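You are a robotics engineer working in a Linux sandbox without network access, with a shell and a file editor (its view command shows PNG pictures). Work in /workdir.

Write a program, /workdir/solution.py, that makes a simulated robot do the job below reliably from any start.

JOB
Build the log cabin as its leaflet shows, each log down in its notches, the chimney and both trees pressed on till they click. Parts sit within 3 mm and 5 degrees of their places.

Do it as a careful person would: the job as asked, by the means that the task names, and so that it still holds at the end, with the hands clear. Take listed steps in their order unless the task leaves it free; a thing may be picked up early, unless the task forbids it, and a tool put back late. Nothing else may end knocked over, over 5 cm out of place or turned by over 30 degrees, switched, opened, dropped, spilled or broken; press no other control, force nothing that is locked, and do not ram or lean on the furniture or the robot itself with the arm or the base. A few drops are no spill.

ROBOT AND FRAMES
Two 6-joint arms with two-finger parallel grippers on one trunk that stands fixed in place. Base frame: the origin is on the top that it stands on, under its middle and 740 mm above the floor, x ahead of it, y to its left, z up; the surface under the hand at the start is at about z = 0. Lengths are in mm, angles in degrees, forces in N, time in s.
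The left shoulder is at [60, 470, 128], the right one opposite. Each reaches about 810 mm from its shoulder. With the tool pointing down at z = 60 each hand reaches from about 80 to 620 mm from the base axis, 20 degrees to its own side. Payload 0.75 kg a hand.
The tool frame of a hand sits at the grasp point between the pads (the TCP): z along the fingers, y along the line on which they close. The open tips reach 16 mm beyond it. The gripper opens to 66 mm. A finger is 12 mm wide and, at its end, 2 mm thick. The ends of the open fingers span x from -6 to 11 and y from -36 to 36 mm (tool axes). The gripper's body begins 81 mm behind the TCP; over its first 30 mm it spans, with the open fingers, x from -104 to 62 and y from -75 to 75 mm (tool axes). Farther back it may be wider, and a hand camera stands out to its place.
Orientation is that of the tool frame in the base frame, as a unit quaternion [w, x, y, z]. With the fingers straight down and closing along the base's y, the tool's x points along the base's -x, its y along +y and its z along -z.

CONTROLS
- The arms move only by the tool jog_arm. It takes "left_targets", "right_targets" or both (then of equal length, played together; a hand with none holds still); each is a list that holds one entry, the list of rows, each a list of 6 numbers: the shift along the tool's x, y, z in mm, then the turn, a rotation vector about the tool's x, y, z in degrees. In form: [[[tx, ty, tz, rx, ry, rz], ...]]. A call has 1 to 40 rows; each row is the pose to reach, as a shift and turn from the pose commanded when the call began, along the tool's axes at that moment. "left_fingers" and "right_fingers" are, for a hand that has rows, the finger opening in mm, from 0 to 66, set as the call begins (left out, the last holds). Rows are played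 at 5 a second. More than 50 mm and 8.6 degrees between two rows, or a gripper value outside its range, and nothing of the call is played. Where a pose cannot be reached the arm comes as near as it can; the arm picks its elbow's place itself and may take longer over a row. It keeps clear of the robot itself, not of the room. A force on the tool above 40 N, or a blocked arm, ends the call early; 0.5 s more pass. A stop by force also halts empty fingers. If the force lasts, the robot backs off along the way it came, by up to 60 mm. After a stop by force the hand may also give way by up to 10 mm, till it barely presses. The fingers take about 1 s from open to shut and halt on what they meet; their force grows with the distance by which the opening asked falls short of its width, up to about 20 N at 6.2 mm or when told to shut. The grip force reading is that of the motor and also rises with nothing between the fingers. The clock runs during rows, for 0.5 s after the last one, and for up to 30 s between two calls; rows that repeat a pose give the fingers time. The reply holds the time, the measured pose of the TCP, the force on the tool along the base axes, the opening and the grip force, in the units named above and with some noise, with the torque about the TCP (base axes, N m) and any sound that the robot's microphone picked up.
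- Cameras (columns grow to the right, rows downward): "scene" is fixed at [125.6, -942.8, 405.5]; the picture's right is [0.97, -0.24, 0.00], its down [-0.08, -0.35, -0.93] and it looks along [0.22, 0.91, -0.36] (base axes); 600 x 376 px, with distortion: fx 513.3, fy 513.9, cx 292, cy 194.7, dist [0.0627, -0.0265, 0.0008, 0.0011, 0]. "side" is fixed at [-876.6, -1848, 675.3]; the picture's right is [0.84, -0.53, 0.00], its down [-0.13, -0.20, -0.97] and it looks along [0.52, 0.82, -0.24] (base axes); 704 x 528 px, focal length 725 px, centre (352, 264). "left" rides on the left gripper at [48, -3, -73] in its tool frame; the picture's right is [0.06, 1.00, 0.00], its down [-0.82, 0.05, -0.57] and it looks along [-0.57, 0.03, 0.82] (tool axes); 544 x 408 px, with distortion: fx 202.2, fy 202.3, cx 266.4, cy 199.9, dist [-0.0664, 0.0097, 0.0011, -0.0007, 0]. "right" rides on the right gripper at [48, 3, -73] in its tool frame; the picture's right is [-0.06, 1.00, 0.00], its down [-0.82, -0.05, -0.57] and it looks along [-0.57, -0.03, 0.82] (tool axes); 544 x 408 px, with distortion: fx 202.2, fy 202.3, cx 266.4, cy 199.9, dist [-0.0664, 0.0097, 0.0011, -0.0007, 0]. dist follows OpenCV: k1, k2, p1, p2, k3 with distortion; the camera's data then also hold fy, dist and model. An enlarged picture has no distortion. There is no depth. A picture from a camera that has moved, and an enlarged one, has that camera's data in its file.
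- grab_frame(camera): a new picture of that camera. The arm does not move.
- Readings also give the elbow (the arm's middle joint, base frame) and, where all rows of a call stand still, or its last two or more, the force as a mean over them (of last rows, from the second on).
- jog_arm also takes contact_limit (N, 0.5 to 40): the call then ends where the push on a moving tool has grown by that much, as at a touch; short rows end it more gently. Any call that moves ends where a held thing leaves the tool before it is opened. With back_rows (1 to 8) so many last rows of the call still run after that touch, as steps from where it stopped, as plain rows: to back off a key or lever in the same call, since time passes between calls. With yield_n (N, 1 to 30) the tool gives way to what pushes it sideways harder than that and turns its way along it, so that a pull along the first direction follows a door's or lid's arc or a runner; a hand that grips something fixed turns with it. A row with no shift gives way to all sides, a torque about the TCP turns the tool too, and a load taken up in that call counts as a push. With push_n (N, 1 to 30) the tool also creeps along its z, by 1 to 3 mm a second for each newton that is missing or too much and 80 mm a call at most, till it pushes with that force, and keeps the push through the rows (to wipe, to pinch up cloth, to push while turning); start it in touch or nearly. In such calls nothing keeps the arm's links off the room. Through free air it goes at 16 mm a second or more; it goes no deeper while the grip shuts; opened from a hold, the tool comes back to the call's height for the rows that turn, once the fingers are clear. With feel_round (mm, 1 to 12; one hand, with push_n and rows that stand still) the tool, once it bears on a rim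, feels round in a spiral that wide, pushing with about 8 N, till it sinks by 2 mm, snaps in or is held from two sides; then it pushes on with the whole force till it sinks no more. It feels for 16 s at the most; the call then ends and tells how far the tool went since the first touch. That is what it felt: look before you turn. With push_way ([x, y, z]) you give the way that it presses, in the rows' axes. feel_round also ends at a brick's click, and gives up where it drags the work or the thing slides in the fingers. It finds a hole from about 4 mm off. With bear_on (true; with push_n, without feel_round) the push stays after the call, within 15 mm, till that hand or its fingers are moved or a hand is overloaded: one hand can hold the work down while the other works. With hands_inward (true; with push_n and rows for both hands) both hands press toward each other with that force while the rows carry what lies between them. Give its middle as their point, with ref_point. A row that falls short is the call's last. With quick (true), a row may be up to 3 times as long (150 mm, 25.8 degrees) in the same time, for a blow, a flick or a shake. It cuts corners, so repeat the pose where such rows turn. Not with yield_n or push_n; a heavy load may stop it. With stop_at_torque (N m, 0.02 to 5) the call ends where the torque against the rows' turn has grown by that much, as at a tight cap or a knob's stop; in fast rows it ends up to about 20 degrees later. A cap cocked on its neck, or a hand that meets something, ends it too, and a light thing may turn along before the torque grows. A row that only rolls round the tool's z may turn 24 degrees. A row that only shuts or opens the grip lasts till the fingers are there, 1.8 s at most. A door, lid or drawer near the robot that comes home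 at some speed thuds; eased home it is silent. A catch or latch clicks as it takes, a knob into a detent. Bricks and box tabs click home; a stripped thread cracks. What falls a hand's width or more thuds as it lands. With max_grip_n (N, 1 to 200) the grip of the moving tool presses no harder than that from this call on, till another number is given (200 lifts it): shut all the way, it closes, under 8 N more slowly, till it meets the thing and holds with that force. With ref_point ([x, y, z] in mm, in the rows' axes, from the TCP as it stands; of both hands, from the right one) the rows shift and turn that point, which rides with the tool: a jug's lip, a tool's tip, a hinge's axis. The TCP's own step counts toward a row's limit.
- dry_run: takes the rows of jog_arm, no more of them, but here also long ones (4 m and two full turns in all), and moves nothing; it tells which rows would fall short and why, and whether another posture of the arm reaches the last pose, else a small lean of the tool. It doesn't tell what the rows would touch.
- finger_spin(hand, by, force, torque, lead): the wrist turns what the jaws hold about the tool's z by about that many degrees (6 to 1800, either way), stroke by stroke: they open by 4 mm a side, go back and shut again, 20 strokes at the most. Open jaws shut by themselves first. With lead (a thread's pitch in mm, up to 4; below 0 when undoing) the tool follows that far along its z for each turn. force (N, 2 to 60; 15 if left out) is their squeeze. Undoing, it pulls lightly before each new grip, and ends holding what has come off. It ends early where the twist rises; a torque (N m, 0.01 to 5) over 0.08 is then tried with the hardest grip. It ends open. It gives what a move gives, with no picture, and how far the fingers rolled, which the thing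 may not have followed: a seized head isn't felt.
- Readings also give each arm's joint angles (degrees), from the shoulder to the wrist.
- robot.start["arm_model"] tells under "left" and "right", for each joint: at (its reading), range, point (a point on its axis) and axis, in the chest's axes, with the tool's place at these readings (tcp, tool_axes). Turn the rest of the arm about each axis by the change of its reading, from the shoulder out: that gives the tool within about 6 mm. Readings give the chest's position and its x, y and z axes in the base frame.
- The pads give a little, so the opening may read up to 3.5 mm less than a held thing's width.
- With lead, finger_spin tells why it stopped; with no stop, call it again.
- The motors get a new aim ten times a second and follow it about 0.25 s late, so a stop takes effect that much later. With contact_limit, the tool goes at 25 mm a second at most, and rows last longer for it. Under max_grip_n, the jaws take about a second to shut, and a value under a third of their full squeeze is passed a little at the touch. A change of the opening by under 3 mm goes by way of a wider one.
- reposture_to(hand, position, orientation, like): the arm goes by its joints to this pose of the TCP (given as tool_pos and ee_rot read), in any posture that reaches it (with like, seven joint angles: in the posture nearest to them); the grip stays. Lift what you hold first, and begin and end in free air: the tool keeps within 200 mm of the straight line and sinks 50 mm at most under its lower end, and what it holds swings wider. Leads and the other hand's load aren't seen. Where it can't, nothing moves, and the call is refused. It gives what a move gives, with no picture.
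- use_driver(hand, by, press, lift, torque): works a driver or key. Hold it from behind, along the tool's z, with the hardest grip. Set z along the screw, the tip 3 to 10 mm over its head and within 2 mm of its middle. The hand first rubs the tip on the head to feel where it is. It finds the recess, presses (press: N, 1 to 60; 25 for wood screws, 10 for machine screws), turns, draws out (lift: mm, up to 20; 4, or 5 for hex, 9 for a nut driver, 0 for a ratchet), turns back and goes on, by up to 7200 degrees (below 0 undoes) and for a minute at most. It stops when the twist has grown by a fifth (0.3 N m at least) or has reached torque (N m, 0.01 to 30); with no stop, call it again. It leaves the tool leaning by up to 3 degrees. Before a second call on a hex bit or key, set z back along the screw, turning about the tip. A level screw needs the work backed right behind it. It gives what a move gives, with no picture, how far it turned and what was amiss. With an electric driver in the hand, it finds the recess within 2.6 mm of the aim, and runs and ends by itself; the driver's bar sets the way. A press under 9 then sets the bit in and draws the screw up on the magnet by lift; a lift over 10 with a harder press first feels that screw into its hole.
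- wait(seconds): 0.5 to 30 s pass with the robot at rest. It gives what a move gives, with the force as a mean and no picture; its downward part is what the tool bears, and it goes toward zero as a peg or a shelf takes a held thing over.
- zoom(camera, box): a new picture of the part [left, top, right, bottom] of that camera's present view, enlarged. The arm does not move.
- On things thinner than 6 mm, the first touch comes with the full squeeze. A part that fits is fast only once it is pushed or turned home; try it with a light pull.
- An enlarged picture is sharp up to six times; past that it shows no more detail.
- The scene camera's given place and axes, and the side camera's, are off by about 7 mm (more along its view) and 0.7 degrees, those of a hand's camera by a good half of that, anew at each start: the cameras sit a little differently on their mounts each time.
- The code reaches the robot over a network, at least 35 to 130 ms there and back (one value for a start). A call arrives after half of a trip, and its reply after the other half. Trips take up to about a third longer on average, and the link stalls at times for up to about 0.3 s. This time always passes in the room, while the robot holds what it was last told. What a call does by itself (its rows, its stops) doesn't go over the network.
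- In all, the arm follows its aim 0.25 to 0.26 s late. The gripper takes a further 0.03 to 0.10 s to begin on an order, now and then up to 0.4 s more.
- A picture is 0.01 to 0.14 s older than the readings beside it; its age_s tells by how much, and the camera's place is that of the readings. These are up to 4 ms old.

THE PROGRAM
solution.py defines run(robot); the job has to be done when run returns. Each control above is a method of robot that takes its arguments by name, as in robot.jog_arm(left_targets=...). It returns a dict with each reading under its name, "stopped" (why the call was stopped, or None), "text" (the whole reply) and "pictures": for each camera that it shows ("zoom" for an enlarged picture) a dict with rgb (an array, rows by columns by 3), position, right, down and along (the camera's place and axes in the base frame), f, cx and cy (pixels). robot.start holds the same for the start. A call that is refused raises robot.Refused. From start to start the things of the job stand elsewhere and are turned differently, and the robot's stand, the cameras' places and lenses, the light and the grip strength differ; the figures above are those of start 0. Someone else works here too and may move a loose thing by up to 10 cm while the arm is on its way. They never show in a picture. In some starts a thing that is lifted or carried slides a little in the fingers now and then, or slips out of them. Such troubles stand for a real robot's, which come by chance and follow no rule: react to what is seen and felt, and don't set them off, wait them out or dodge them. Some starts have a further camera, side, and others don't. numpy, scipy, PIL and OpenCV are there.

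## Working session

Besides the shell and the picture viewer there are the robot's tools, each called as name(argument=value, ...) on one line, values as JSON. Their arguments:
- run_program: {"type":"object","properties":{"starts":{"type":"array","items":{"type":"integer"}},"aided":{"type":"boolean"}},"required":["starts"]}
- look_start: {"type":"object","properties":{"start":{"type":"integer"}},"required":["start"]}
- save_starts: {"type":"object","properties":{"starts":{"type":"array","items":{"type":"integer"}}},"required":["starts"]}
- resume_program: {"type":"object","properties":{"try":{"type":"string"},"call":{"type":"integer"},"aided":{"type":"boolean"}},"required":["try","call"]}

Start 0 reads:
time_s: 0.0
left_tool_pos: [281.5, 215.3, 297.9]
left_ee_rot: [-0.003, 0.0, 1.0, 0.003]
left_force: [0.1, -0.6, -0.3]
left_wrist_torque: [0.01, 0.04, 0.01]
left_width: 66.0
left_finger_force: 0.0
left_joint angles: [49.0, -2.3, 0.0, 79.3, 0.0, 103.6, 48.9]
left_elbow: [90.2, 435.6, 431.0]
right_tool_pos: [346.0, -74.8, 216.1]
right_ee_rot: [-0.004, -0.002, 1.0, -0.004]
right_force: [-0.7, -0.7, 0.5]
right_wrist_torque: [-0.03, 0.0, 0.01]
right_width: 66.1
right_finger_force: 0.0
right_joint angles: [54.0, 28.4, 0.0, 51.6, 0.1, 100.8, 53.8]
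right_elbow: [176.2, -310.1, 363.6]
chest position: [-0.1, 0.2, 127.9]
chest axes: [[1.0, 0.0004, 0.0], [-0.0004, 1.0, 0.0], [0.0, 0.0, 1.0]]
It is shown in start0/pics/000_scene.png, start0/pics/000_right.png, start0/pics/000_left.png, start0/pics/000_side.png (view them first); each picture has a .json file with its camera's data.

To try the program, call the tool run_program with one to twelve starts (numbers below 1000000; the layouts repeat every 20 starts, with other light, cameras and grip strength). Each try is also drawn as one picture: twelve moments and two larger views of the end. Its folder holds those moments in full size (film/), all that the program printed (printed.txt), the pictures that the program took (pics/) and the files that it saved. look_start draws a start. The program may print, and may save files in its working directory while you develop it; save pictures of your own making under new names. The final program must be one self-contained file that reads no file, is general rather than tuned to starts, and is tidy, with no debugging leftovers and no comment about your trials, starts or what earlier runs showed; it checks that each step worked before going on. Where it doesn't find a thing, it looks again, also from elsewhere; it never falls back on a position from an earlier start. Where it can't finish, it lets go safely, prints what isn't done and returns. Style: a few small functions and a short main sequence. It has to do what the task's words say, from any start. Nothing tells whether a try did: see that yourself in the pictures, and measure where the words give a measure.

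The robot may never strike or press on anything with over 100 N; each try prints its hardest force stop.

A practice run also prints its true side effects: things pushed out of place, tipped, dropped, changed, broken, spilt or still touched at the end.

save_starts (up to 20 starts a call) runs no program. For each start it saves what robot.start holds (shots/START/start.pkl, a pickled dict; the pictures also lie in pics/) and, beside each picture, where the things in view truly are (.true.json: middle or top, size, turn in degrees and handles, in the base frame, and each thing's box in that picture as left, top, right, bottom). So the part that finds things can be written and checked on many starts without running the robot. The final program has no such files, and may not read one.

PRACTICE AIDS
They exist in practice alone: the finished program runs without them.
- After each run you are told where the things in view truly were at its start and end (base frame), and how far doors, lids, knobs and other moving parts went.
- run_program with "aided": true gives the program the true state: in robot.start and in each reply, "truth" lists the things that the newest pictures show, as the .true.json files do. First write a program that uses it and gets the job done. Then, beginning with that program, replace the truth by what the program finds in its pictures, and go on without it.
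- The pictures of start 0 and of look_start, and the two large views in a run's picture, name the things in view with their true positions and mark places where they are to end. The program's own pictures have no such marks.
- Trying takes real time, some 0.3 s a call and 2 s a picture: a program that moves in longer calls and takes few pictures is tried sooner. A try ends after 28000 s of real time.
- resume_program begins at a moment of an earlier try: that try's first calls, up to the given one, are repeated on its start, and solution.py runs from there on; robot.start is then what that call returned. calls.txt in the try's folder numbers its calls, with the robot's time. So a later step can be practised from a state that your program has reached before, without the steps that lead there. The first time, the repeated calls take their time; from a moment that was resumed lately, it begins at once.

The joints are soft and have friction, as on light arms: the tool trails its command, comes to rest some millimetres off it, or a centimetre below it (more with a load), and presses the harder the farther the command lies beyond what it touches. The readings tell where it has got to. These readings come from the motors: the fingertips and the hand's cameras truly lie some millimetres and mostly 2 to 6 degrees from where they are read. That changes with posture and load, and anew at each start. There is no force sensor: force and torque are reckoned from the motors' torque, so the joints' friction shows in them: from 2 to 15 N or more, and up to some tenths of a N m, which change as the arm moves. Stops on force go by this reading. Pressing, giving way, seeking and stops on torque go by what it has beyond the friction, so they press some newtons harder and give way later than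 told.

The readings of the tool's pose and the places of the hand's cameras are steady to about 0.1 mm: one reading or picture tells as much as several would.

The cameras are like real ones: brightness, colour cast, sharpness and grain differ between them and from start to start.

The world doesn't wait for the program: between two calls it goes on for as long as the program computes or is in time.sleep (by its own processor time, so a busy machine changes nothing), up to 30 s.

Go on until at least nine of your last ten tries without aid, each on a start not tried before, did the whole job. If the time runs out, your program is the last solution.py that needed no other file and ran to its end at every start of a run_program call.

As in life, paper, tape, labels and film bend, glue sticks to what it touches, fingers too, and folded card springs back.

```bash
cd /workdir; ls -laR . | head -50; for f in start0/pics/*.json; do echo $f; cat $f; echo; done; nproc; free -g
```

```text
.:
total 16
drwxr-xr-x  4 agent agent 4096 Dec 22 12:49 .
drwxr-xr-x 22 root  root  4096 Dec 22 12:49 ..
drwxr-xr-x  2 agent agent 4096 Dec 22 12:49 pics
drwxr-xr-x  3 agent agent 4096 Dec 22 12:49 start0

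./pics:
total 8
drwxr-xr-x 2 agent agent 4096 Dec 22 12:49 .
drwxr-xr-x 4 agent agent 4096 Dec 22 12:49 ..

./start0:
total 12
drwxr-xr-x 3 agent agent 4096 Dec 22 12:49 .
drwxr-xr-x 4 agent agent 4096 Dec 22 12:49 ..
drwxr-xr-x 2 agent agent 4096 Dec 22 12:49 pics

./start0/pics:
total 1424
drwxr-xr-x 2 agent agent   4096 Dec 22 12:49 .
drwxr-xr-x 3 agent agent   4096 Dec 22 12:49 ..
-rw-r--r-- 1 agent agent    272 Jan  1  1970 000_left.json
-rw-r--r-- 1 agent agent 285848 Jan  1  1970 000_left.png
-rw-r--r-- 1 agent agent    276 Jan  1  1970 000_right.json
-rw-r--r-- 1 agent agent 278715 Jan  1  1970 000_right.png
-rw-r--r-- 1 agent agent    274 Jan  1  1970 000_scene.json
-rw-r--r-- 1 agent agent 334107 Jan  1  1970 000_scene.png
-rw-r--r-- 1 agent agent    197 Jan  1  1970 000_side.json
-rw-r--r-- 1 agent agent 526613 Jan  1  1970 000_side.png
start0/pics/000_left.json
{"position": [234.9, 212.4, 370.7], "right": [-0.0596, 0.9982, 0.0077], "down": [0.82, 0.0446, 0.5706], "along": [0.5692, 0.0403, -0.8212], "f": 202.2, "cx": 266.4, "cy": 199.9, "fy": 202.3, "dist": [-0.0664, 0.0097, 0.0011, -0.0007, 0], "model": "radial", "age_s": 0.116}
start0/pics/000_right.json
{"position": [298.5, -71.9, 288.8], "right": [0.0558, 0.9984, -0.0097], "down": [0.8218, -0.0404, 0.5684], "along": [0.5671, -0.0397, -0.8227], "f": 202.2, "cx": 266.4, "cy": 199.9, "fy": 202.3, "dist": [-0.0664, 0.0097, 0.0011, -0.0007, 0], "model": "radial", "age_s": 0.104}
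start0/pics/000_scene.json
{"position": [125.6, -942.8, 405.5], "right": [0.9716, -0.2366, 0.0], "down": [-0.0843, -0.3461, -0.9344], "along": [0.2211, 0.9079, -0.3562], "f": 513.3, "cx": 292.0, "cy": 194.7, "fy": 513.9, "dist": [0.0627, -0.0265, 0.0008, 0.0011, 0], "model": "radial", "age_s": 0.104}
start0/pics/000_side.json
{"position": [-876.6, -1848.0, 675.3], "right": [0.8449, -0.5349, 0.0], "down": [-0.1259, -0.1988, -0.9719], "along": [0.5199, 0.8212, -0.2353], "f": 725.3, "cx": 352.0, "cy": 264.0, "age_s": 0.11}
2
               total        used        free      shared  buff/cache   available
Mem:               3           0           3           0           0           3
Swap:              0           0           0
```

View /workdir/start0/pics/000_scene.png

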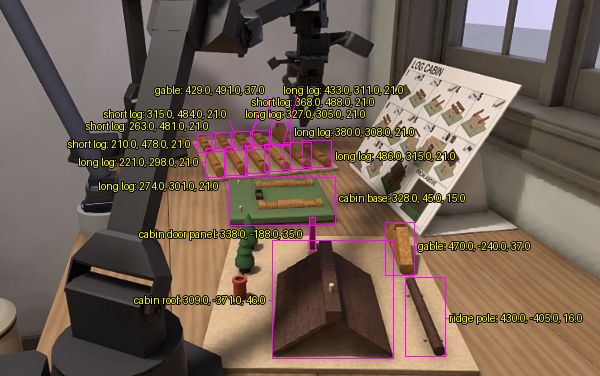

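View /workdir/start0/pics/000_right.png

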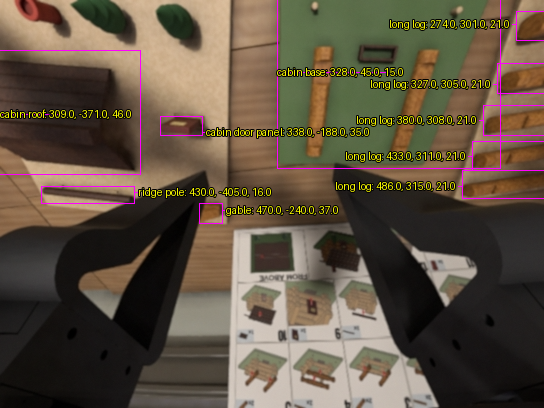

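View /workdir/start0/pics/000_left.png

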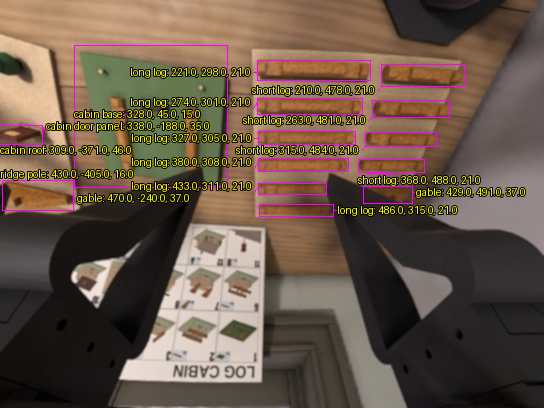

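View /workdir/start0/pics/000_side.png

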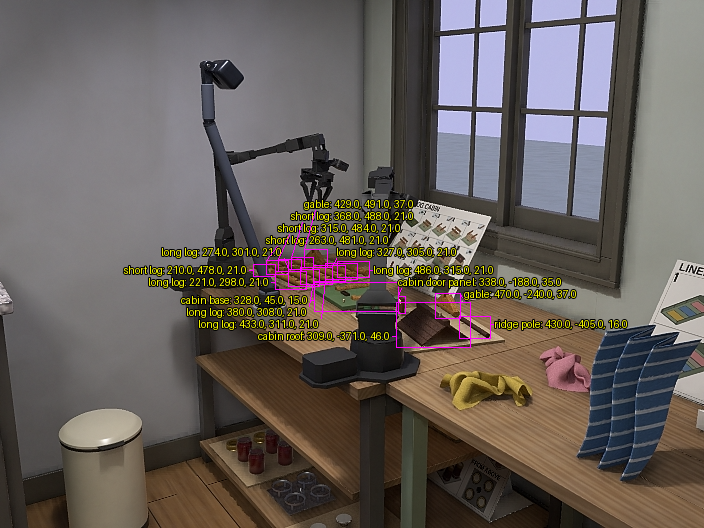

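save_starts(starts=[0,1,2,3,4,5,6,7,8,9,10,11,12,13,14,15,16,17,18,19])

```text
shots/0: start.pkl, pics/000_scene.true.json, pics/000_right.true.json, pics/000_left.true.json, pics/000_side.true.json
shots/1: start.pkl, pics/000_scene.true.json, pics/000_right.true.json, pics/000_left.true.json, pics/000_side.true.json
shots/2: start.pkl, pics/000_scene.true.json, pics/000_right.true.json, pics/000_left.true.json, pics/000_side.true.json
shots/3: start.pkl, pics/000_scene.true.json, pics/000_right.true.json, pics/000_left.true.json, pics/000_side.true.json
shots/4: start.pkl, pics/000_scene.true.json, pics/000_right.true.json, pics/000_left.true.json, pics/000_side.true.json
shots/5: start.pkl, pics/000_scene.true.json, pics/000_right.true.json, pics/000_left.true.json, pics/000_side.true.json
shots/6: start.pkl, pics/000_scene.true.json, pics/000_right.true.json, pics/000_left.true.json, pics/000_side.true.json
shots/7: start.pkl, pics/000_scene.true.json, pics/000_right.true.json, pics/000_left.true.json, pics/000_side.true.json
shots/8: start.pkl, pics/000_scene.true.json, pics/000_right.true.json, pics/000_left.true.json, pics/000_side.true.json
shots/9: start.pkl, pics/000_scene.true.json, pics/000_right.true.json, pics/000_left.true.json, pics/000_side.true.json
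shots/10: start.pkl, pics/000_scene.true.json, pics/000_right.true.json, pics/000_left.true.json, pics/000_side.true.json
shots/11: start.pkl, pics/000_scene.true.json, pics/000_right.true.json, pics/000_left.true.json, pics/000_side.true.json
shots/12: start.pkl, pics/000_scene.true.json, pics/000_right.true.json, pics/000_left.true.json, pics/000_side.true.json
shots/13: start.pkl, pics/000_scene.true.json, pics/000_right.true.json, pics/000_left.true.json, pics/000_side.true.json
shots/14: start.pkl, pics/000_scene.true.json, pics/000_right.true.json, pics/000_left.true.json, pics/000_side.true.json
shots/15: start.pkl, pics/000_scene.true.json, pics/000_right.true.json, pics/000_left.true.json, pics/000_side.true.json
shots/16: start.pkl, pics/000_scene.true.json, pics/000_right.true.json, pics/000_left.true.json, pics/000_side.true.json
shots/17: start.pkl, pics/000_scene.true.json, pics/000_right.true.json, pics/000_left.true.json, pics/000_side.true.json
shots/18: start.pkl, pics/000_scene.true.json, pics/000_right.true.json, pics/000_left.true.json, pics/000_side.true.json
shots/19: start.pkl, pics/000_scene.true.json, pics/000_right.true.json, pics/000_left.true.json, pics/000_side.true.json
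```

```bash
cd /workdir; ls shots/0/pics; cat shots/0/pics/000_scene.true.json; echo; cat shots/0/pics/000_right.true.json; python3 -c "
import pickle
d=pickle.load(open('shots/0/start.pkl','rb'))
for k,v in d.items():
    if k!='pictures': print(k,v)
for k,v in d['pictures'].items(): print(k,{a:(b if a!='rgb' else b.shape) for a,b in v.items()})
"; python3 -V; pip list 2>/dev/null
```

```text
000_left.json
000_left.png
000_left.true.json
000_right.json
000_right.png
000_right.true.json
000_scene.json
000_scene.png
000_scene.true.json
000_side.json
000_side.png
000_side.true.json
{"time_s": 0.0, "things": [{"name": "cabin base", "centre": [328.0, 45.0, 15.0], "size": [220.0, 200.0, 30.0], "yaw": -96.0, "tilt": 0, "foot_top_z": [0.0, 30.0], "box": [229, 177, 335, 225]}, {"name": "long log", "centre": [221.0, 298.0, 21.0], "size": [170.0, 22.0, 24.0], "yaw": -86.0, "tilt": 0, "foot_top_z": [9.0, 33.0], "box": [205, 148, 224, 177]}, {"name": "long log", "centre": [274.0, 301.0, 21.0], "size": [170.0, 22.0, 24.0], "yaw": -86.0, "tilt": 0, "foot_top_z": [9.0, 33.0], "box": [225, 146, 247, 175]}, {"name": "short log", "centre": [210.0, 478.0, 21.0], "size": [125.0, 22.0, 24.0], "yaw": -86.0, "tilt": 0, "foot_top_z": [9.0, 33.0], "box": [197, 134, 211, 152]}, {"name": "short log", "centre": [263.0, 481.0, 21.0], "size": [125.0, 22.0, 24.0], "yaw": -86.0, "tilt": 0, "foot_top_z": [9.0, 33.0], "box": [215, 132, 231, 151]}, {"name": "long log", "centre": [327.0, 305.0, 21.0], "size": [170.0, 22.0, 24.0], "yaw": -86.0, "tilt": 0, "foot_top_z": [9.0, 33.0], "box": [245, 145, 269, 173]}, {"name": "long log", "centre": [380.0, 308.0, 21.0], "size": [170.0, 22.0, 24.0], "yaw": -86.0, "tilt": 0, "foot_top_z": [9.0, 33.0], "box": [264, 144, 290, 171]}, {"name": "short log", "centre": [315.0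, 484.0, 21.0], "size": [125.0, 22.0, 24.0], "yaw": -86.0, "tilt": 0, "foot_top_z": [9.0, 33.0], "box": [233, 131, 250, 150]}, {"name": "short log", "centre": [368.0, 488.0, 21.0], "size": [125.0, 22.0, 24.0], "yaw": -86.0, "tilt": 0, "foot_top_z": [9.0, 33.0], "box": [252, 130, 269, 149]}, {"name": "long log", "centre": [433.0, 311.0, 21.0], "size": [170.0, 22.0, 24.0], "yaw": -86.0, "tilt": 0, "foot_top_z": [9.0, 33.0], "box": [283, 142, 311, 169]}, {"name": "long log", "centre": [486.0, 315.0, 21.0], "size": [170.0, 22.0, 24.0], "yaw": -86.0, "tilt": 0, "foot_top_z": [9.0, 33.0], "box": [302, 140, 331, 167]}, {"name": "gable", "centre": [429.0, 491.0, 37.0], "size": [125.0, 22.0, 55.0], "yaw": -86.0, "tilt": 0, "foot_top_z": [9.0, 64.0], "box": [271, 122, 290, 145]}, {"name": "gable", "centre": [470.0, -240.0, 37.0], "size": [125.0, 22.0, 55.0], "yaw": -104.0, "tilt": 0, "foot_top_z": [9.0, 64.0], "box": [385, 222, 414, 275]}, {"name": "ridge pole", "centre": [430.0, -405.0, 16.0], "size": [158.0, 14.0, 14.0], "yaw": -104.0, "tilt": 0, "foot_top_z": [9.0, 23.0], "box": [405, 277, 445, 356]}, {"name": "cabin door panel", "centre": [338.0, -188.0, 35.0], "size": [34.0, 8.0, 52.0], "yaw": -104.0, "tilt": 0, "foot_top_z": [9.0, 61.0], "box": [309, 217, 315, 250]}, {"name": "cabin roof", "centre": [309.0, -371.0, 46.0], "size": [180.0, 140.0, 74.0], "yaw": -104.0, "tilt": 0, "foot_top_z": [9.0, 83.0], "box": [272, 240, 393, 358]}]}
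{"time_s": 0.0, "things": [{"name": "cabin base", "centre": [328.0, 45.0, 15.0], "size": [220.0, 200.0, 30.0], "yaw": -96.0, "tilt": 0, "foot_top_z": [0.0, 30.0], "box": [277, -20, 500, 168]}, {"name": "long log", "centre": [221.0, 298.0, 21.0], "size": [170.0, 22.0, 24.0], "yaw": -86.0, "tilt": 0, "foot_top_z": [9.0, 33.0]}, {"name": "long log", "centre": [274.0, 301.0, 21.0], "size": [170.0, 22.0, 24.0], "yaw": -86.0, "tilt": 0, "foot_top_z": [9.0, 33.0], "box": [516, 11, 545, 40]}, {"name": "short log", "centre": [210.0, 478.0, 21.0], "size": [125.0, 22.0, 24.0], "yaw": -86.0, "tilt": 0, "foot_top_z": [9.0, 33.0]}, {"name": "short log", "centre": [263.0, 481.0, 21.0], "size": [125.0, 22.0, 24.0], "yaw": -86.0, "tilt": 0, "foot_top_z": [9.0, 33.0]}, {"name": "long log", "centre": [327.0, 305.0, 21.0], "size": [170.0, 22.0, 24.0], "yaw": -86.0, "tilt": 0, "foot_top_z": [9.0, 33.0], "box": [497, 63, 546, 93]}, {"name": "long log", "centre": [380.0, 308.0, 21.0], "size": [170.0, 22.0, 24.0], "yaw": -86.0, "tilt": 0, "foot_top_z": [9.0, 33.0], "box": [483, 105, 548, 135]}, {"name": "short log", "centre": [315.0, 484.0, 21.0], "size": [125.0, 22.0, 24.0], "yaw": -86.0, "tilt": 0, "foot_top_z": [9.0, 33.0]}, {"name": "short log", "centre": [368.0, 488.0, 21.0], "size": [125.0, 22.0, 24.0], "yaw": -86.0, "tilt": 0, "foot_top_z": [9.0, 33.0]}, {"name": "long log", "centre": [433.0, 311.0, 21.0], "size": [170.0, 22.0, 24.0], "yaw": -86.0, "tilt": 0, "foot_top_z": [9.0, 33.0], "box": [472, 141, 548, 170]}, {"name": "long log", "centre": [486.0, 315.0, 21.0], "size": [170.0, 22.0, 24.0], "yaw": -86.0, "tilt": 0, "foot_top_z": [9.0, 33.0], "box": [462, 170, 549, 198]}, {"name": "gable", "centre": [429.0, 491.0, 37.0], "size": [125.0, 22.0, 55.0], "yaw": -86.0, "tilt": 0, "foot_top_z":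 [9.0, 64.0]}, {"name": "gable", "centre": [470.0, -240.0, 37.0], "size": [125.0, 22.0, 55.0], "yaw": -104.0, "tilt": 0, "foot_top_z": [9.0, 64.0], "box": [199, 203, 222, 223]}, {"name": "ridge pole", "centre": [430.0, -405.0, 16.0], "size": [158.0, 14.0, 14.0], "yaw": -104.0, "tilt": 0, "foot_top_z": [9.0, 23.0], "box": [41, 186, 134, 203]}, {"name": "cabin door panel", "centre": [338.0, -188.0, 35.0], "size": [34.0, 8.0, 52.0], "yaw": -104.0, "tilt": 0, "foot_top_z": [9.0, 61.0], "box": [160, 116, 202, 135]}, {"name": "cabin roof", "centre": [309.0, -371.0, 46.0], "size": [180.0, 140.0, 74.0], "yaw": -104.0, "tilt": 0, "foot_top_z": [9.0, 83.0], "box": [-18, 50, 140, 174]}]}stopped None
text time_s: 0.0
left_tool_pos: [281.5, 215.3, 297.9]
left_ee_rot: [-0.003, 0.0, 1.0, 0.003]
left_force: [0.1, -0.6, -0.3]
left_wrist_torque: [0.01, 0.04, 0.01]
left_width: 66.0
left_finger_force: 0.0
left_joint angles: [49.0, -2.3, 0.0, 79.3, 0.0, 103.6, 48.9]
left_elbow: [90.2, 435.6, 431.0]
right_tool_pos: [346.0, -74.8, 216.1]
right_ee_rot: [-0.004, -0.002, 1.0, -0.004]
right_force: [-0.7, -0.7, 0.5]
right_wrist_torque: [-0.03, 0.0, 0.01]
right_width: 66.1
right_finger_force: 0.0
right_joint angles: [54.0, 28.4, 0.0, 51.6, 0.1, 100.8, 53.8]
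right_elbow: [176.2, -310.1, 363.6]
chest position: [-0.1, 0.2, 127.9]
chest axes: [[1.0, 0.0004, 0.0], [-0.0004, 1.0, 0.0], [0.0, 0.0, 1.0]]
time_s 0.0
left_tool_pos [281.5, 215.3, 297.9]
left_ee_rot [-0.003, 0.0, 1.0, 0.003]
left_force [0.1, -0.6, -0.3]
left_wrist_torque [0.01, 0.04, 0.01]
left_width 66.0
left_finger_force 0.0
left_joint angles [49.0, -2.3, 0.0, 79.3, 0.0, 103.6, 48.9]
left_elbow [90.2, 435.6, 431.0]
right_tool_pos [346.0, -74.8, 216.1]
right_ee_rot [-0.004, -0.002, 1.0, -0.004]
right_force [-0.7, -0.7, 0.5]
right_wrist_torque [-0.03, 0.0, 0.01]
right_width 66.1
right_finger_force 0.0
right_joint angles [54.0, 28.4, 0.0, 51.6, 0.1, 100.8, 53.8]
right_elbow [176.2, -310.1, 363.6]
chest position [-0.1, 0.2, 127.9]
chest axes [[1.0, 0.0004, 0.0], [-0.0004, 1.0, 0.0], [0.0, 0.0, 1.0]]
arm_model {'left': {'at': [48.96, -2.31, 0.0, 79.29, 0.03, 103.59, 48.89], 'range': [[-175.0, 175.0], [-104.0, 70.0], [0.0, 0.0], [2.0, 178.0], [-175.0, 175.0], [-105.0, 126.0], [-175.0, 175.0]], 'point': [[60.0, 470.0, -48.0], [60.0, 470.0, 0.0], [60.0, 470.0, 0.0], [91.1, 434.2, 302.2], [219.1, 287.3, 347.3], [283.0, 213.8, 369.8], [282.3, 214.5, 265.1]], 'axis': [[0.0, 0.0, -1.0], [0.7543, 0.6566, 0.0], [0.0, 0.0, 0.0], [0.7543, 0.6566, 0.0], [-0.6397, 0.7349, -0.2254], [0.7544, 0.6565, -0.0005], [0.0068, -0.0071, 1.0]], 'slides': [False, False, False, False, False, False, False], 'tcp': [281.7, 215.2, 170.1], 'tool_axes': [[-1.0, 0.0006, 0.0061], [0.0007, 1.0, 0.0071], [-0.0061, 0.0071, -1.0]]}, 'right': {'at': [54.03, 28.37, 0.0, 51.64, 0.13, 100.76, 53.81], 'range': [[-175.0, 175.0], [-104.0, 70.0], [0.0, 0.0], [2.0, 178.0], [-175.0, 175.0], [-105.0, 126.0], [-175.0, 175.0]], 'point': [[60.0, -470.0, -48.0], [60.0, -470.0, 0.0], [60.0, -470.0, 0.0], [174.5, -312.2, 235.7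], [290.2, -152.8, 270.4], [348.0, -73.1, 287.8], [347.0, -74.1, 183.0]], 'axis': [[0.0, 0.0, 1.0], [-0.8094, 0.5873, 0.0], [0.0, 0.0, 0.0], [-0.8094, 0.5873, 0.0], [0.5784, 0.7971, 0.1735], [-0.8096, 0.587, 0.0022], [-0.0096, -0.0095, -0.9999]], 'slides': [False, False, False, False, False, False, False], 'tcp': [346.2, -75.0, 88.1], 'tool_axes': [[-1.0, -0.0035, 0.0088], [-0.0036, 0.9999, -0.0094], [-0.0088, -0.0095, -0.9999]]}}
scene {'position': array([ 125.6, -942.8,  405.5]), 'right': array([ 0.9716, -0.2366,  0.    ]), 'down': array([-0.0843, -0.3461, -0.9344]), 'along': array([ 0.2211,  0.9079, -0.3562]), 'f': 513.3, 'cx': 292.0, 'cy': 194.7, 'fy': 513.9, 'dist': array([ 0.0627, -0.0265,  0.0008,  0.0011,  0.    ]), 'model': 'radial', 'age_s': 0.104, 'rgb': (376, 600, 3)}
right {'position': array([298.5, -71.9, 288.8]), 'right': array([ 0.0558,  0.9984, -0.0097]), 'down': array([ 0.8218, -0.0404,  0.5684]), 'along': array([ 0.5671, -0.0397, -0.8227]), 'f': 202.2, 'cx': 266.4, 'cy': 199.9, 'fy': 202.3, 'dist': array([-0.0664,  0.0097,  0.0011, -0.0007,  0.    ]), 'model': 'radial', 'age_s': 0.104, 'rgb': (408, 544, 3)}
left {'position': array([234.9, 212.4, 370.7]), 'right': array([-0.0596,  0.9982,  0.0077]), 'down': array([0.82  , 0.0446, 0.5706]), 'along': array([ 0.5692,  0.0403, -0.8212]), 'f': 202.2, 'cx': 266.4, 'cy': 199.9, 'fy': 202.3, 'dist': array([-0.0664,  0.0097,  0.0011, -0.0007,  0.    ]), 'model': 'radial', 'age_s': 0.116, 'rgb': (408, 544, 3)}
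side {'position': array([ -876.6, -1848. ,   675.3]), 'right': array([ 0.8449, -0.5349,  0.    ]), 'down': array([-0.1259, -0.1988, -0.9719]), 'along': array([ 0.5199,  0.8212, -0.2353]), 'f': 725.3, 'cx': 352.0, 'cy': 264.0, 'age_s': 0.11, 'rgb': (528, 704, 3)}
Python 3.13.15
```

```bash
cd /workdir; python3 -c "
import cv2, scipy, numpy, PIL; print(cv2.__version__, scipy.__version__, numpy.__version__, PIL.__version__)
import importlib
for m in ['matplotlib','torch','sklearn','numba','skimage','mujoco']:
    try: importlib.import_module(m); print(m,'yes')
    except Exception as e: print(m,'no')
"; which gcc g++ cc; python3 - <<'E'
import json,pickle
import numpy as np, cv2
for s in range(20):
    t=json.load(open(f'shots/{s}/pics/000_scene.true.json'))['things']
    d=pickle.load(open(f'shots/{s}/start.pkl','rb'))
    print(s, d['left_tool_pos'], d['right_tool_pos'], d['pictures']['scene']['position'], d['chest position'], list(d['pictures']))
    print('   ', '; '.join(f"{x['name'].replace('cabin ','')} {x['centre'][0]:.0f},{x['centre'][1]:.0f},{x['centre'][2]:.0f} y{x['yaw']:.0f}" for x in t))
ims=[pickle.load(open(f'shots/{s}/start.pkl','rb'))['pictures']['scene']['rgb'] for s in range(20)]
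print({i.shape for i in ims})
ims=[cv2.resize(i,(600,376)) for i in ims]
for k in range(2):
    a=ims[k*9:(k+1)*9]
    cv2.imwrite(f'/tmp/m{k}.png', np.vstack([np.hstack(a[i*3:i*3+3]) for i in range(3)])[:,:,::-1])
E
```

```text
4.12.0 1.16.1 2.3.5 12.3.0
matplotlib no
torch no
sklearn no
numba no
skimage no
mujoco yes
0 [281.5, 215.3, 297.9] [346.0, -74.8, 216.1] [ 125.6 -942.8  405.5] [-0.1, 0.2, 127.9] ['scene', 'right', 'left', 'side']
    base 328,45,15 y-96; long log 221,298,21 y-86; long log 274,301,21 y-86; short log 210,478,21 y-86; short log 263,481,21 y-86; long log 327,305,21 y-86; long log 380,308,21 y-86; short log 315,484,21 y-86; short log 368,488,21 y-86; long log 433,311,21 y-86; long log 486,315,21 y-86; gable 429,491,37 y-86; gable 470,-240,37 y-104; ridge pole 430,-405,16 y-104; door panel 338,-188,35 y-104; roof 309,-371,46 y-104
1 [408.1, 267.1, 217.3] [352.2, -36.7, 214.7] [ 368.4 -932.   486. ] [0.0, -0.0, 128.0] ['scene', 'right', 'left', 'side']
    base 287,36,15 y-97; long log 209,280,21 y-87; long log 262,283,21 y-87; short log 199,459,21 y-87; short log 252,463,21 y-87; long log 315,286,21 y-87; long log 368,289,21 y-87; short log 304,466,21 y-87; short log 357,469,21 y-87; long log 421,292,21 y-87; long log 474,295,21 y-87; gable 418,472,37 y-87; gable 453,-233,37 y-94; ridge pole 440,-403,16 y-94; door panel 315,-203,35 y-94; roof 316,-388,46 y-94
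2 [358.4, 216.5, 218.4] [283.7, -60.7, 269.5] [ 579.6 -842.5  580.7] [-0.1, 0.1, 128.0] ['scene', 'right', 'left', 'side']
    base 304,33,15 y-88; long log 216,276,21 y-94; long log 269,272,21 y-94; short log 228,456,21 y-94; short log 281,452,21 y-94; long log 322,269,21 y-94; long log 374,265,21 y-94; short log 334,448,21 y-94; short log 387,444,21 y-94; long log 427,261,21 y-94; long log 480,257,21 y-94; gable 448,440,37 y-94; gable 488,-213,37 y-91; ridge pole 484,-383,16 y-91; door panel 349,-190,35 y-91; roof 360,-375,46 y-91
3 [322.6, 267.2, 277.3] [345.4, -78.2, 216.0] [ 565.5 -868.5  411. ] [-0.1, 0.0, 128.1] ['scene', 'right', 'left', 'side']
    base 336,36,15 y-84; long log 230,302,21 y-88; long log 283,304,21 y-88; short log 225,482,21 y-88; short log 278,484,21 y-88; long log 336,305,21 y-88; long log 389,307,21 y-88; short log 331,485,21 y-88; short log 384,487,21 y-88; long log 442,308,21 y-88; long log 495,310,21 y-88; gable 445,489,37 y-88; gable 476,-180,37 y-91; ridge pole 474,-350,16 y-91; door panel 337,-159,35 y-91; roof 349,-344,46 y-91
4 [283.4, 213.2, 288.9] [347.4, -70.4, 215.5] [-394.4 -615.9  523.5] [-0.1, -0.1, 128.1] ['scene', 'right', 'left', 'side']
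    base 312,44,15 y-95; long log 212,335,21 y-96; long log 264,329,21 y-96; short log 230,514,21 y-96; short log 283,509,21 y-96; long log 317,324,21 y-96; long log 370,319,21 y-96; short log 336,503,21 y-96; short log 388,498,21 y-96; long log 422,313,21 y-96; long log 475,308,21 y-96; gable 449,491,37 y-96; gable 466,-211,37 y-88; ridge pole 471,-381,16 y-88; door panel 325,-195,35 y-88; roof 345,-380,46 y-88
5 [341.2, 241.9, 218.0] [282.0, -67.0, 268.3] [ 552.3 -842.7  472.6] [-0.1, 0.0, 128.3] ['scene', 'right', 'left', 'side']
    base 360,43,15 y-90; long log 217,286,21 y-92; long log 270,285,21 y-92; short log 222,466,21 y-92; short log 275,464,21 y-92; long log 323,283,21 y-92; long log 376,281,21 y-92; short log 328,463,21 y-92; short log 381,461,21 y-92; long log 429,279,21 y-92; long log 482,278,21 y-92; gable 442,459,37 y-92; gable 447,-170,37 y-85; ridge pole 461,-339,16 y-85; door panel 305,-162,35 y-85; roof 336,-345,46 y-85
6 [274.8, 224.2, 302.3] [286.8, -42.6, 252.8] [ 276.5 -868.8  524. ] [0.0, -0.1, 127.7] ['scene', 'right', 'left', 'side']
    base 372,37,15 y-92; long log 215,279,21 y-85; long log 267,284,21 y-85; short log 199,459,21 y-85; short log 252,463,21 y-85; long log 320,289,21 y-85; long log 373,293,21 y-85; short log 304,468,21 y-85; short log 357,473,21 y-85; long log 426,298,21 y-85; long log 479,303,21 y-85; gable 418,478,37 y-85; gable 455,-174,37 y-89; ridge pole 458,-344,16 y-89; door panel 315,-156,35 y-89; roof 332,-341,46 y-89
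7 [324.6, 263.6, 263.3] [353.3, -31.4, 215.2] [  446.6 -1256.5   438.6] [0.1, 0.1, 128.1] ['scene', 'right', 'left', 'side']
    base 341,39,15 y-96; long log 218,299,21 y-94; long log 271,296,21 y-94; short log 230,479,21 y-94; short log 283,475,21 y-94; long log 324,292,21 y-94; long log 377,289,21 y-94; short log 336,472,21 y-94; short log 389,469,21 y-94; long log 430,286,21 y-94; long log 483,282,21 y-94; gable 450,465,37 y-94; gable 454,-190,37 y-88; ridge pole 460,-360,16 y-88; door panel 313,-175,35 y-88; roof 335,-359,46 y-88
8 [296.8, 193.0, 286.6] [346.0, -75.8, 216.5] [ 583.8 -867.4  445.2] [0.0, 0.1, 128.1] ['scene', 'right', 'left', 'side']
    base 354,39,15 y-95; long log 212,287,21 y-90; long log 265,287,21 y-90; short log 213,467,21 y-90; short log 266,467,21 y-90; long log 318,286,21 y-90; long log 371,286,21 y-90; short log 319,466,21 y-90; short log 372,466,21 y-90; long log 424,286,21 y-90; long log 477,286,21 y-90; gable 433,466,37 y-90; gable 474,-193,37 y-90; ridge pole 475,-363,16 y-90; door panel 334,-174,35 y-90; roof 350,-359,46 y-90
9 [280.5, 217.3, 314.4] [350.8, -46.6, 215.2] [ 579.1 -884.1  401.6] [0.2, 0.0, 128.0] ['scene', 'right', 'left', 'side']
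    base 343,45,15 y-91; long log 205,268,21 y-89; long log 258,268,21 y-89; short log 203,448,21 y-89; short log 256,448,21 y-89; long log 311,269,21 y-89; long log 364,270,21 y-89; short log 309,449,21 y-89; short log 362,450,21 y-89; long log 417,270,21 y-89; long log 470,271,21 y-89; gable 423,450,37 y-89; gable 472,-201,37 y-94; ridge pole 460,-371,16 y-94; door panel 333,-171,35 y-94; roof 336,-357,46 y-94
10 [307.2, 284.1, 322.1] [346.9, -71.1, 215.6] [ 101.6 -920.8  457.7] [0.1, -0.1, 128.0] ['scene', 'right', 'left', 'side']
    base 308,52,15 y-93; long log 207,317,21 y-93; long log 260,314,21 y-93; short log 216,497,21 y-93; short log 269,494,21 y-93; long log 313,312,21 y-93; long log 366,309,21 y-93; short log 322,491,21 y-93; short log 375,489,21 y-93; long log 419,307,21 y-93; long log 472,304,21 y-93; gable 436,486,37 y-93; gable 490,-215,37 y-90; ridge pole 491,-385,16 y-90; door panel 350,-196,35 y-90; roof 366,-381,46 y-90
11 [343.0, 287.0, 264.9] [345.2, -79.2, 215.9] [ 141.  -937.9  460.9] [-0.0, -0.1, 128.1] ['scene', 'right', 'left', 'side']
    base 282,35,15 y-84; long log 237,275,21 y-90; long log 290,275,21 y-90; short log 237,455,21 y-90; short log 290,455,21 y-90; long log 343,275,21 y-90; long log 396,275,21 y-90; short log 343,455,21 y-90; short log 396,455,21 y-90; long log 449,275,21 y-90; long log 502,275,21 y-90; gable 457,455,37 y-90; gable 476,-237,37 y-95; ridge pole 462,-406,16 y-95; door panel 338,-205,35 y-95; roof 338,-391,46 y-95
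12 [294.9, 197.1, 282.7] [285.9, -50.4, 270.3] [ 601.4 -882.7  509. ] [-0.0, 0.1, 128.0] ['scene', 'right', 'left', 'side']
    base 328,31,15 y-88; long log 214,267,21 y-92; long log 267,265,21 y-92; short log 222,447,21 y-92; short log 275,445,21 y-92; long log 320,263,21 y-92; long log 373,261,21 y-92; short log 327,443,21 y-92; short log 380,441,21 y-92; long log 426,258,21 y-92; long log 479,256,21 y-92; gable 441,438,37 y-92; gable 471,-246,37 y-100; ridge pole 442,-413,16 y-100; door panel 336,-202,35 y-100; roof 320,-387,46 y-100
13 [347.4, 233.8, 253.6] [289.8, -13.6, 215.3] [ 122.2 -898.1  392.5] [0.1, 0.1, 128.0] ['scene', 'right', 'left', 'side']
    base 326,33,15 y-86; long log 216,308,21 y-88; long log 269,309,21 y-88; short log 210,487,21 y-88; short log 263,489,21 y-88; long log 322,311,21 y-88; long log 375,313,21 y-88; short log 316,491,21 y-88; short log 369,493,21 y-88; long log 428,314,21 y-88; long log 481,316,21 y-88; gable 430,495,37 y-88; gable 459,-177,37 y-87; ridge pole 467,-347,16 y-87; door panel 318,-164,35 y-87; roof 342,-348,46 y-87
14 [326.8, 261.8, 288.4] [353.4, -29.8, 209.2] [ 158.3 -960.9  356.4] [0.1, -0.1, 128.1] ['scene', 'right', 'left', 'side']
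    base 365,38,15 y-86; long log 225,300,21 y-87; long log 278,302,21 y-87; short log 217,480,21 y-87; short log 270,482,21 y-87; long log 331,305,21 y-87; long log 384,307,21 y-87; short log 323,485,21 y-87; short log 376,487,21 y-87; long log 437,309,21 y-87; long log 490,312,21 y-87; gable 437,490,37 y-87; gable 470,-244,37 y-104; ridge pole 430,-409,16 y-104; door panel 339,-191,35 y-104; roof 310,-375,46 y-104
15 [350.5, 228.5, 218.3] [289.6, -11.3, 215.8] [  88.2 -914.   412.9] [-0.1, -0.0, 128.0] ['scene', 'right', 'left', 'side']
    base 298,49,15 y-95; long log 227,285,21 y-87; long log 280,288,21 y-87; short log 218,465,21 y-87; short log 271,468,21 y-87; long log 333,291,21 y-87; long log 386,293,21 y-87; short log 324,470,21 y-87; short log 377,473,21 y-87; long log 439,296,21 y-87; long log 492,299,21 y-87; gable 438,476,37 y-87; gable 467,-216,37 y-101; ridge pole 434,-383,16 y-101; door panel 334,-169,35 y-101; roof 312,-354,46 y-101
16 [301.8, 186.3, 248.5] [350.2, -54.9, 215.7] [-375.9 -684.   478. ] [0.1, 0.1, 128.0] ['scene', 'right', 'left', 'side']
    base 349,35,15 y-95; long log 198,302,21 y-96; long log 251,297,21 y-96; short log 216,481,21 y-96; short log 269,476,21 y-96; long log 304,292,21 y-96; long log 356,286,21 y-96; short log 322,471,21 y-96; short log 375,465,21 y-96; long log 409,281,21 y-96; long log 462,276,21 y-96; gable 435,459,37 y-96; gable 468,-238,37 y-99; ridge pole 442,-406,16 y-99; door panel 332,-198,35 y-99; roof 320,-383,46 y-99
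17 [339.0, 245.2, 218.1] [289.8, -5.9, 215.0] [ 350.  -868.1  488.7] [-0.2, -0.0, 128.0] ['scene', 'right', 'left', 'side']
    base 324,54,15 y-91; long log 231,277,21 y-86; long log 284,281,21 y-86; short log 219,457,21 y-86; short log 272,460,21 y-86; long log 337,284,21 y-86; long log 390,288,21 y-86; short log 325,464,21 y-86; short log 378,467,21 y-86; long log 443,291,21 y-86; long log 496,295,21 y-86; gable 439,471,37 y-86; gable 453,-164,37 y-87; ridge pole 460,-333,16 y-87; door panel 312,-150,35 y-87; roof 335,-334,46 y-87
18 [338.6, 338.0, 275.5] [286.9, -44.3, 251.4] [ 573.6 -853.4  452.3] [-0.1, -0.1, 128.1] ['scene', 'right', 'left', 'side']
    base 345,42,15 y-88; long log 210,330,21 y-94; long log 263,326,21 y-94; short log 223,510,21 y-94; short log 276,506,21 y-94; long log 316,322,21 y-94; long log 368,318,21 y-94; short log 329,502,21 y-94; short log 382,498,21 y-94; long log 421,314,21 y-94; long log 474,310,21 y-94; gable 443,493,37 y-94; gable 477,-180,37 y-93; ridge pole 468,-350,16 y-93; door panel 338,-153,35 y-93; roof 344,-339,46 y-93
19 [369.8, 331.7, 272.2] [351.7, -43.4, 215.8] [ -363.9 -1460.1   779.2] [0.0, -0.1, 128.0] ['scene', 'right', 'left', 'side']
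    base 359,30,15 y-90; long log 223,308,21 y-87; long log 276,311,21 y-87; short log 212,488,21 y-87; short log 265,491,21 y-87; long log 329,314,21 y-87; long log 382,317,21 y-87; short log 318,494,21 y-87; short log 371,497,21 y-87; long log 435,321,21 y-87; long log 487,324,21 y-87; gable 432,501,37 y-87; gable 481,-187,37 y-91; ridge pole 477,-357,16 y-91; door panel 342,-164,35 y-91; roof 352,-349,46 y-91
{(376, 600, 3)}which: no gcc in (/usr/local/sbin:/usr/local/bin:/usr/sbin:/usr/bin:/sbin:/bin)
which: no g++ in (/usr/local/sbin:/usr/local/bin:/usr/sbin:/usr/bin:/sbin:/bin)
which: no cc in (/usr/local/sbin:/usr/local/bin:/usr/sbin:/usr/bin:/sbin:/bin)
```

View /tmp/m0.png

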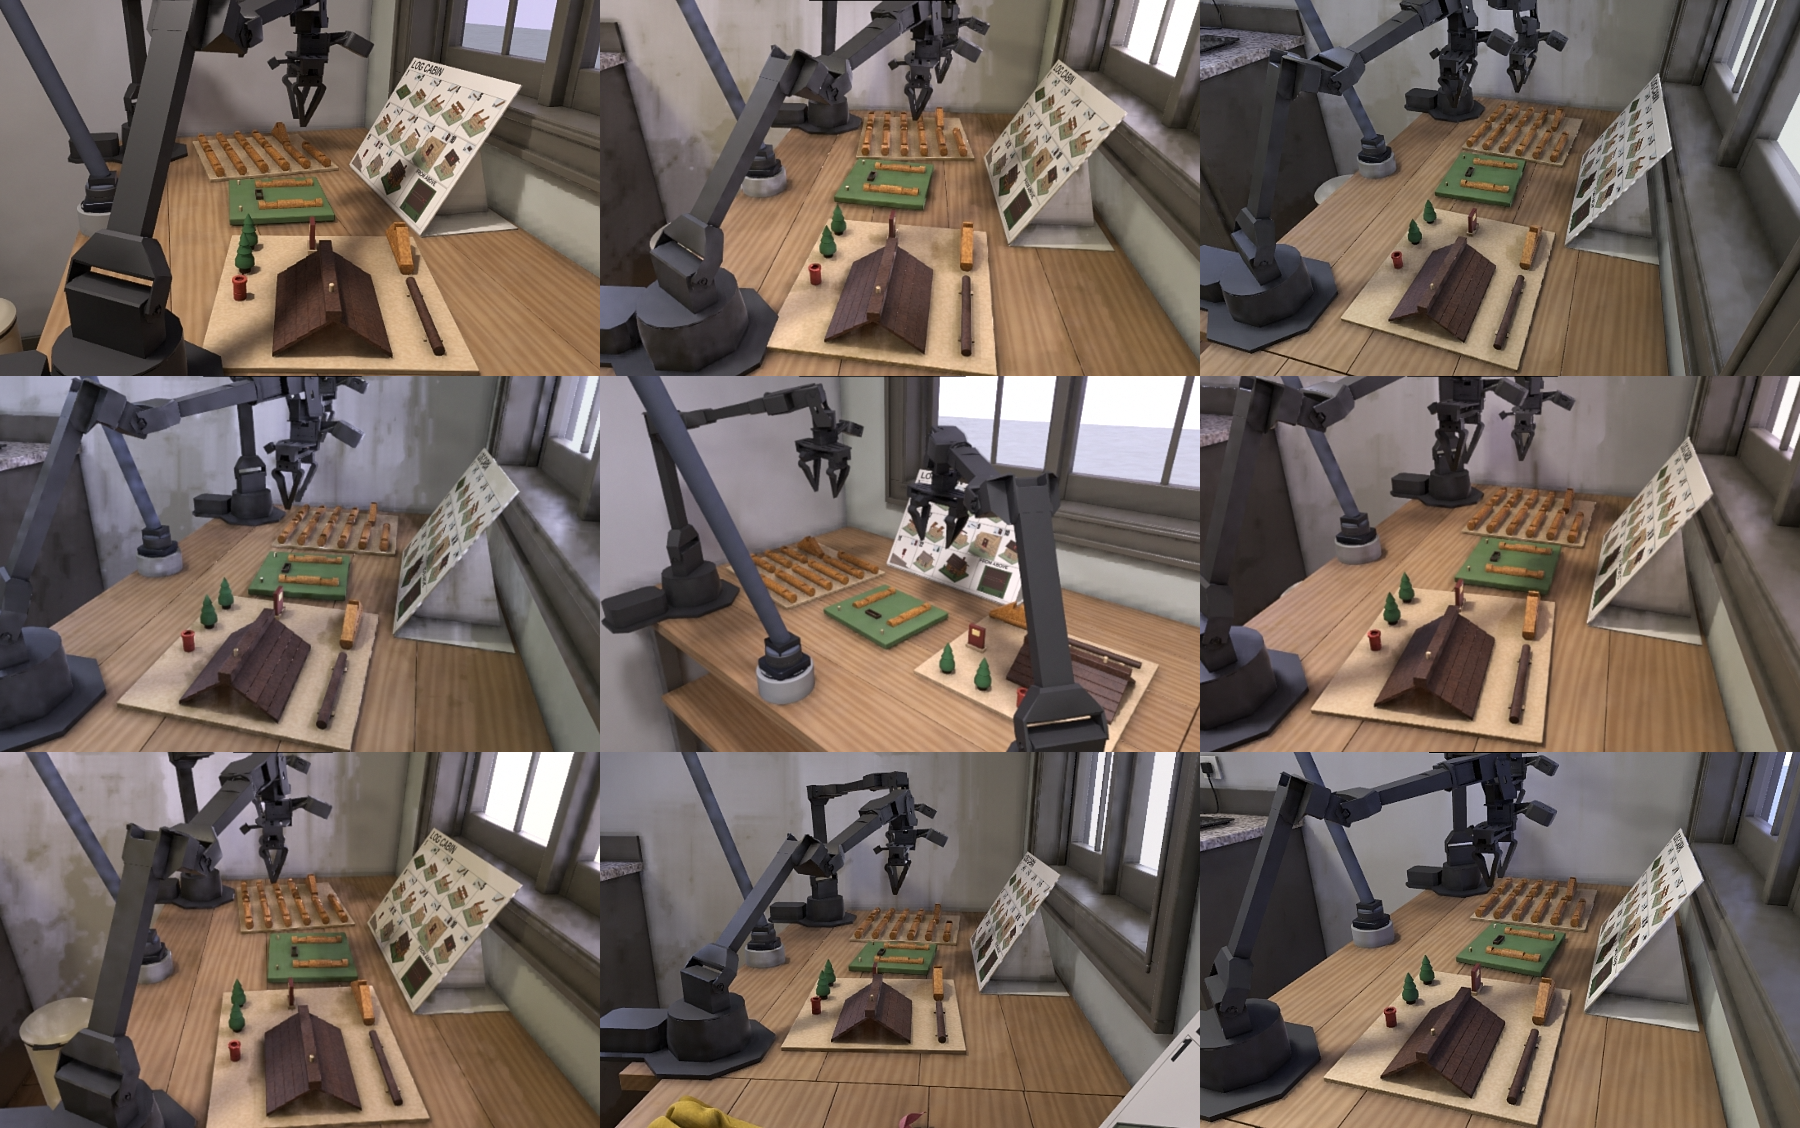

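```bash
mkdir -p /workdir/dev && cd /workdir && cat > dev/x0.py <<'E'
import numpy as np, pickle, os
from scipy.spatial.transform import Rotation as Rot

def quat(q): return Rot.from_quat([q[1],q[2],q[3],q[0]]).as_matrix()
DOWN=np.diag([-1.,1,-1])
def Rz(a): return Rot.from_euler('z',a,degrees=True).as_matrix()
def Ry(a): return Rot.from_euler('y',a,degrees=True).as_matrix()
def Rx(a): return Rot.from_euler('x',a,degrees=True).as_matrix()
LOG=[]
class Arm:
    def __init__(s,robot,side):
        s.robot=robot; s.side=side; s.take(robot.start); s.cp=s.p.copy(); s.cR=s.R.copy()
    def take(s,r):
        s.r=r; s.p=np.array(r[s.side+'_tool_pos']); s.R=quat(r[s.side+'_ee_rot'])
    def go(s,p,R=None,fingers=None,step=40,hold=0,**kw):
        R=s.cR if R is None else R
        d=s.cR.T@(np.array(p,float)-s.cp); w=Rot.from_matrix(s.cR.T@R).as_rotvec(degrees=True)
        n=int(max(1,np.ceil(np.linalg.norm(d)/step),np.ceil(np.linalg.norm(w)/8)))
        rows=[list(map(float,np.r_[d,w]*min(1,(i+1)/n))) for i in range(n+hold)]
        a={s.side+'_targets':[rows]}
        if fingers is not None: a[s.side+'_fingers']=fingers
        r=s.robot.jog_arm(**a,**kw); s.take(r); s.cp=np.array(p,float); s.cR=R
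        print(s.side,'t',r['time_s'],'cmd',s.cp.round(1),'err',(s.p-s.cp).round(1),Rot.from_matrix(s.R@R.T).as_rotvec(degrees=True).round(2),'F',r[s.side+'_force'],'w',r[s.side+'_width'],r['stopped'],list(r['pictures']))
        return r
E
cat dev/x0.py > solution.py; cat >> solution.py <<'E'
def run(robot):
    print(os.getcwd(), [a for a in dir(robot) if not a.startswith('_')])
    L=Arm(robot,'left'); Rr=Arm(robot,'right')
    r=L.go([300,330,260],DOWN); print(r['text']); print(r.keys())
    r=Rr.go([400,20,220],Ry(-25)@DOWN)
    r=robot.grab_frame(camera='right'); print(r['text']); print(r.keys())
    Rr.go([420,20,300],Ry(-40)@DOWN)
    r=robot.grab_frame(camera='right')
    r=robot.zoom(camera='right',box=[120,0,420,225]); print(r['text']); print({k:(v if k!='rgb' else v.shape) for k,v in r['pictures']['zoom'].items()})
    r=robot.zoom(camera='scene',box=[340,50,530,240]); print(r['text']); print({k:(v if k!='rgb' else v.shape) for k,v in r['pictures']['zoom'].items()})
    print(r.get('truth'))
E
```

```text
(no output)
```

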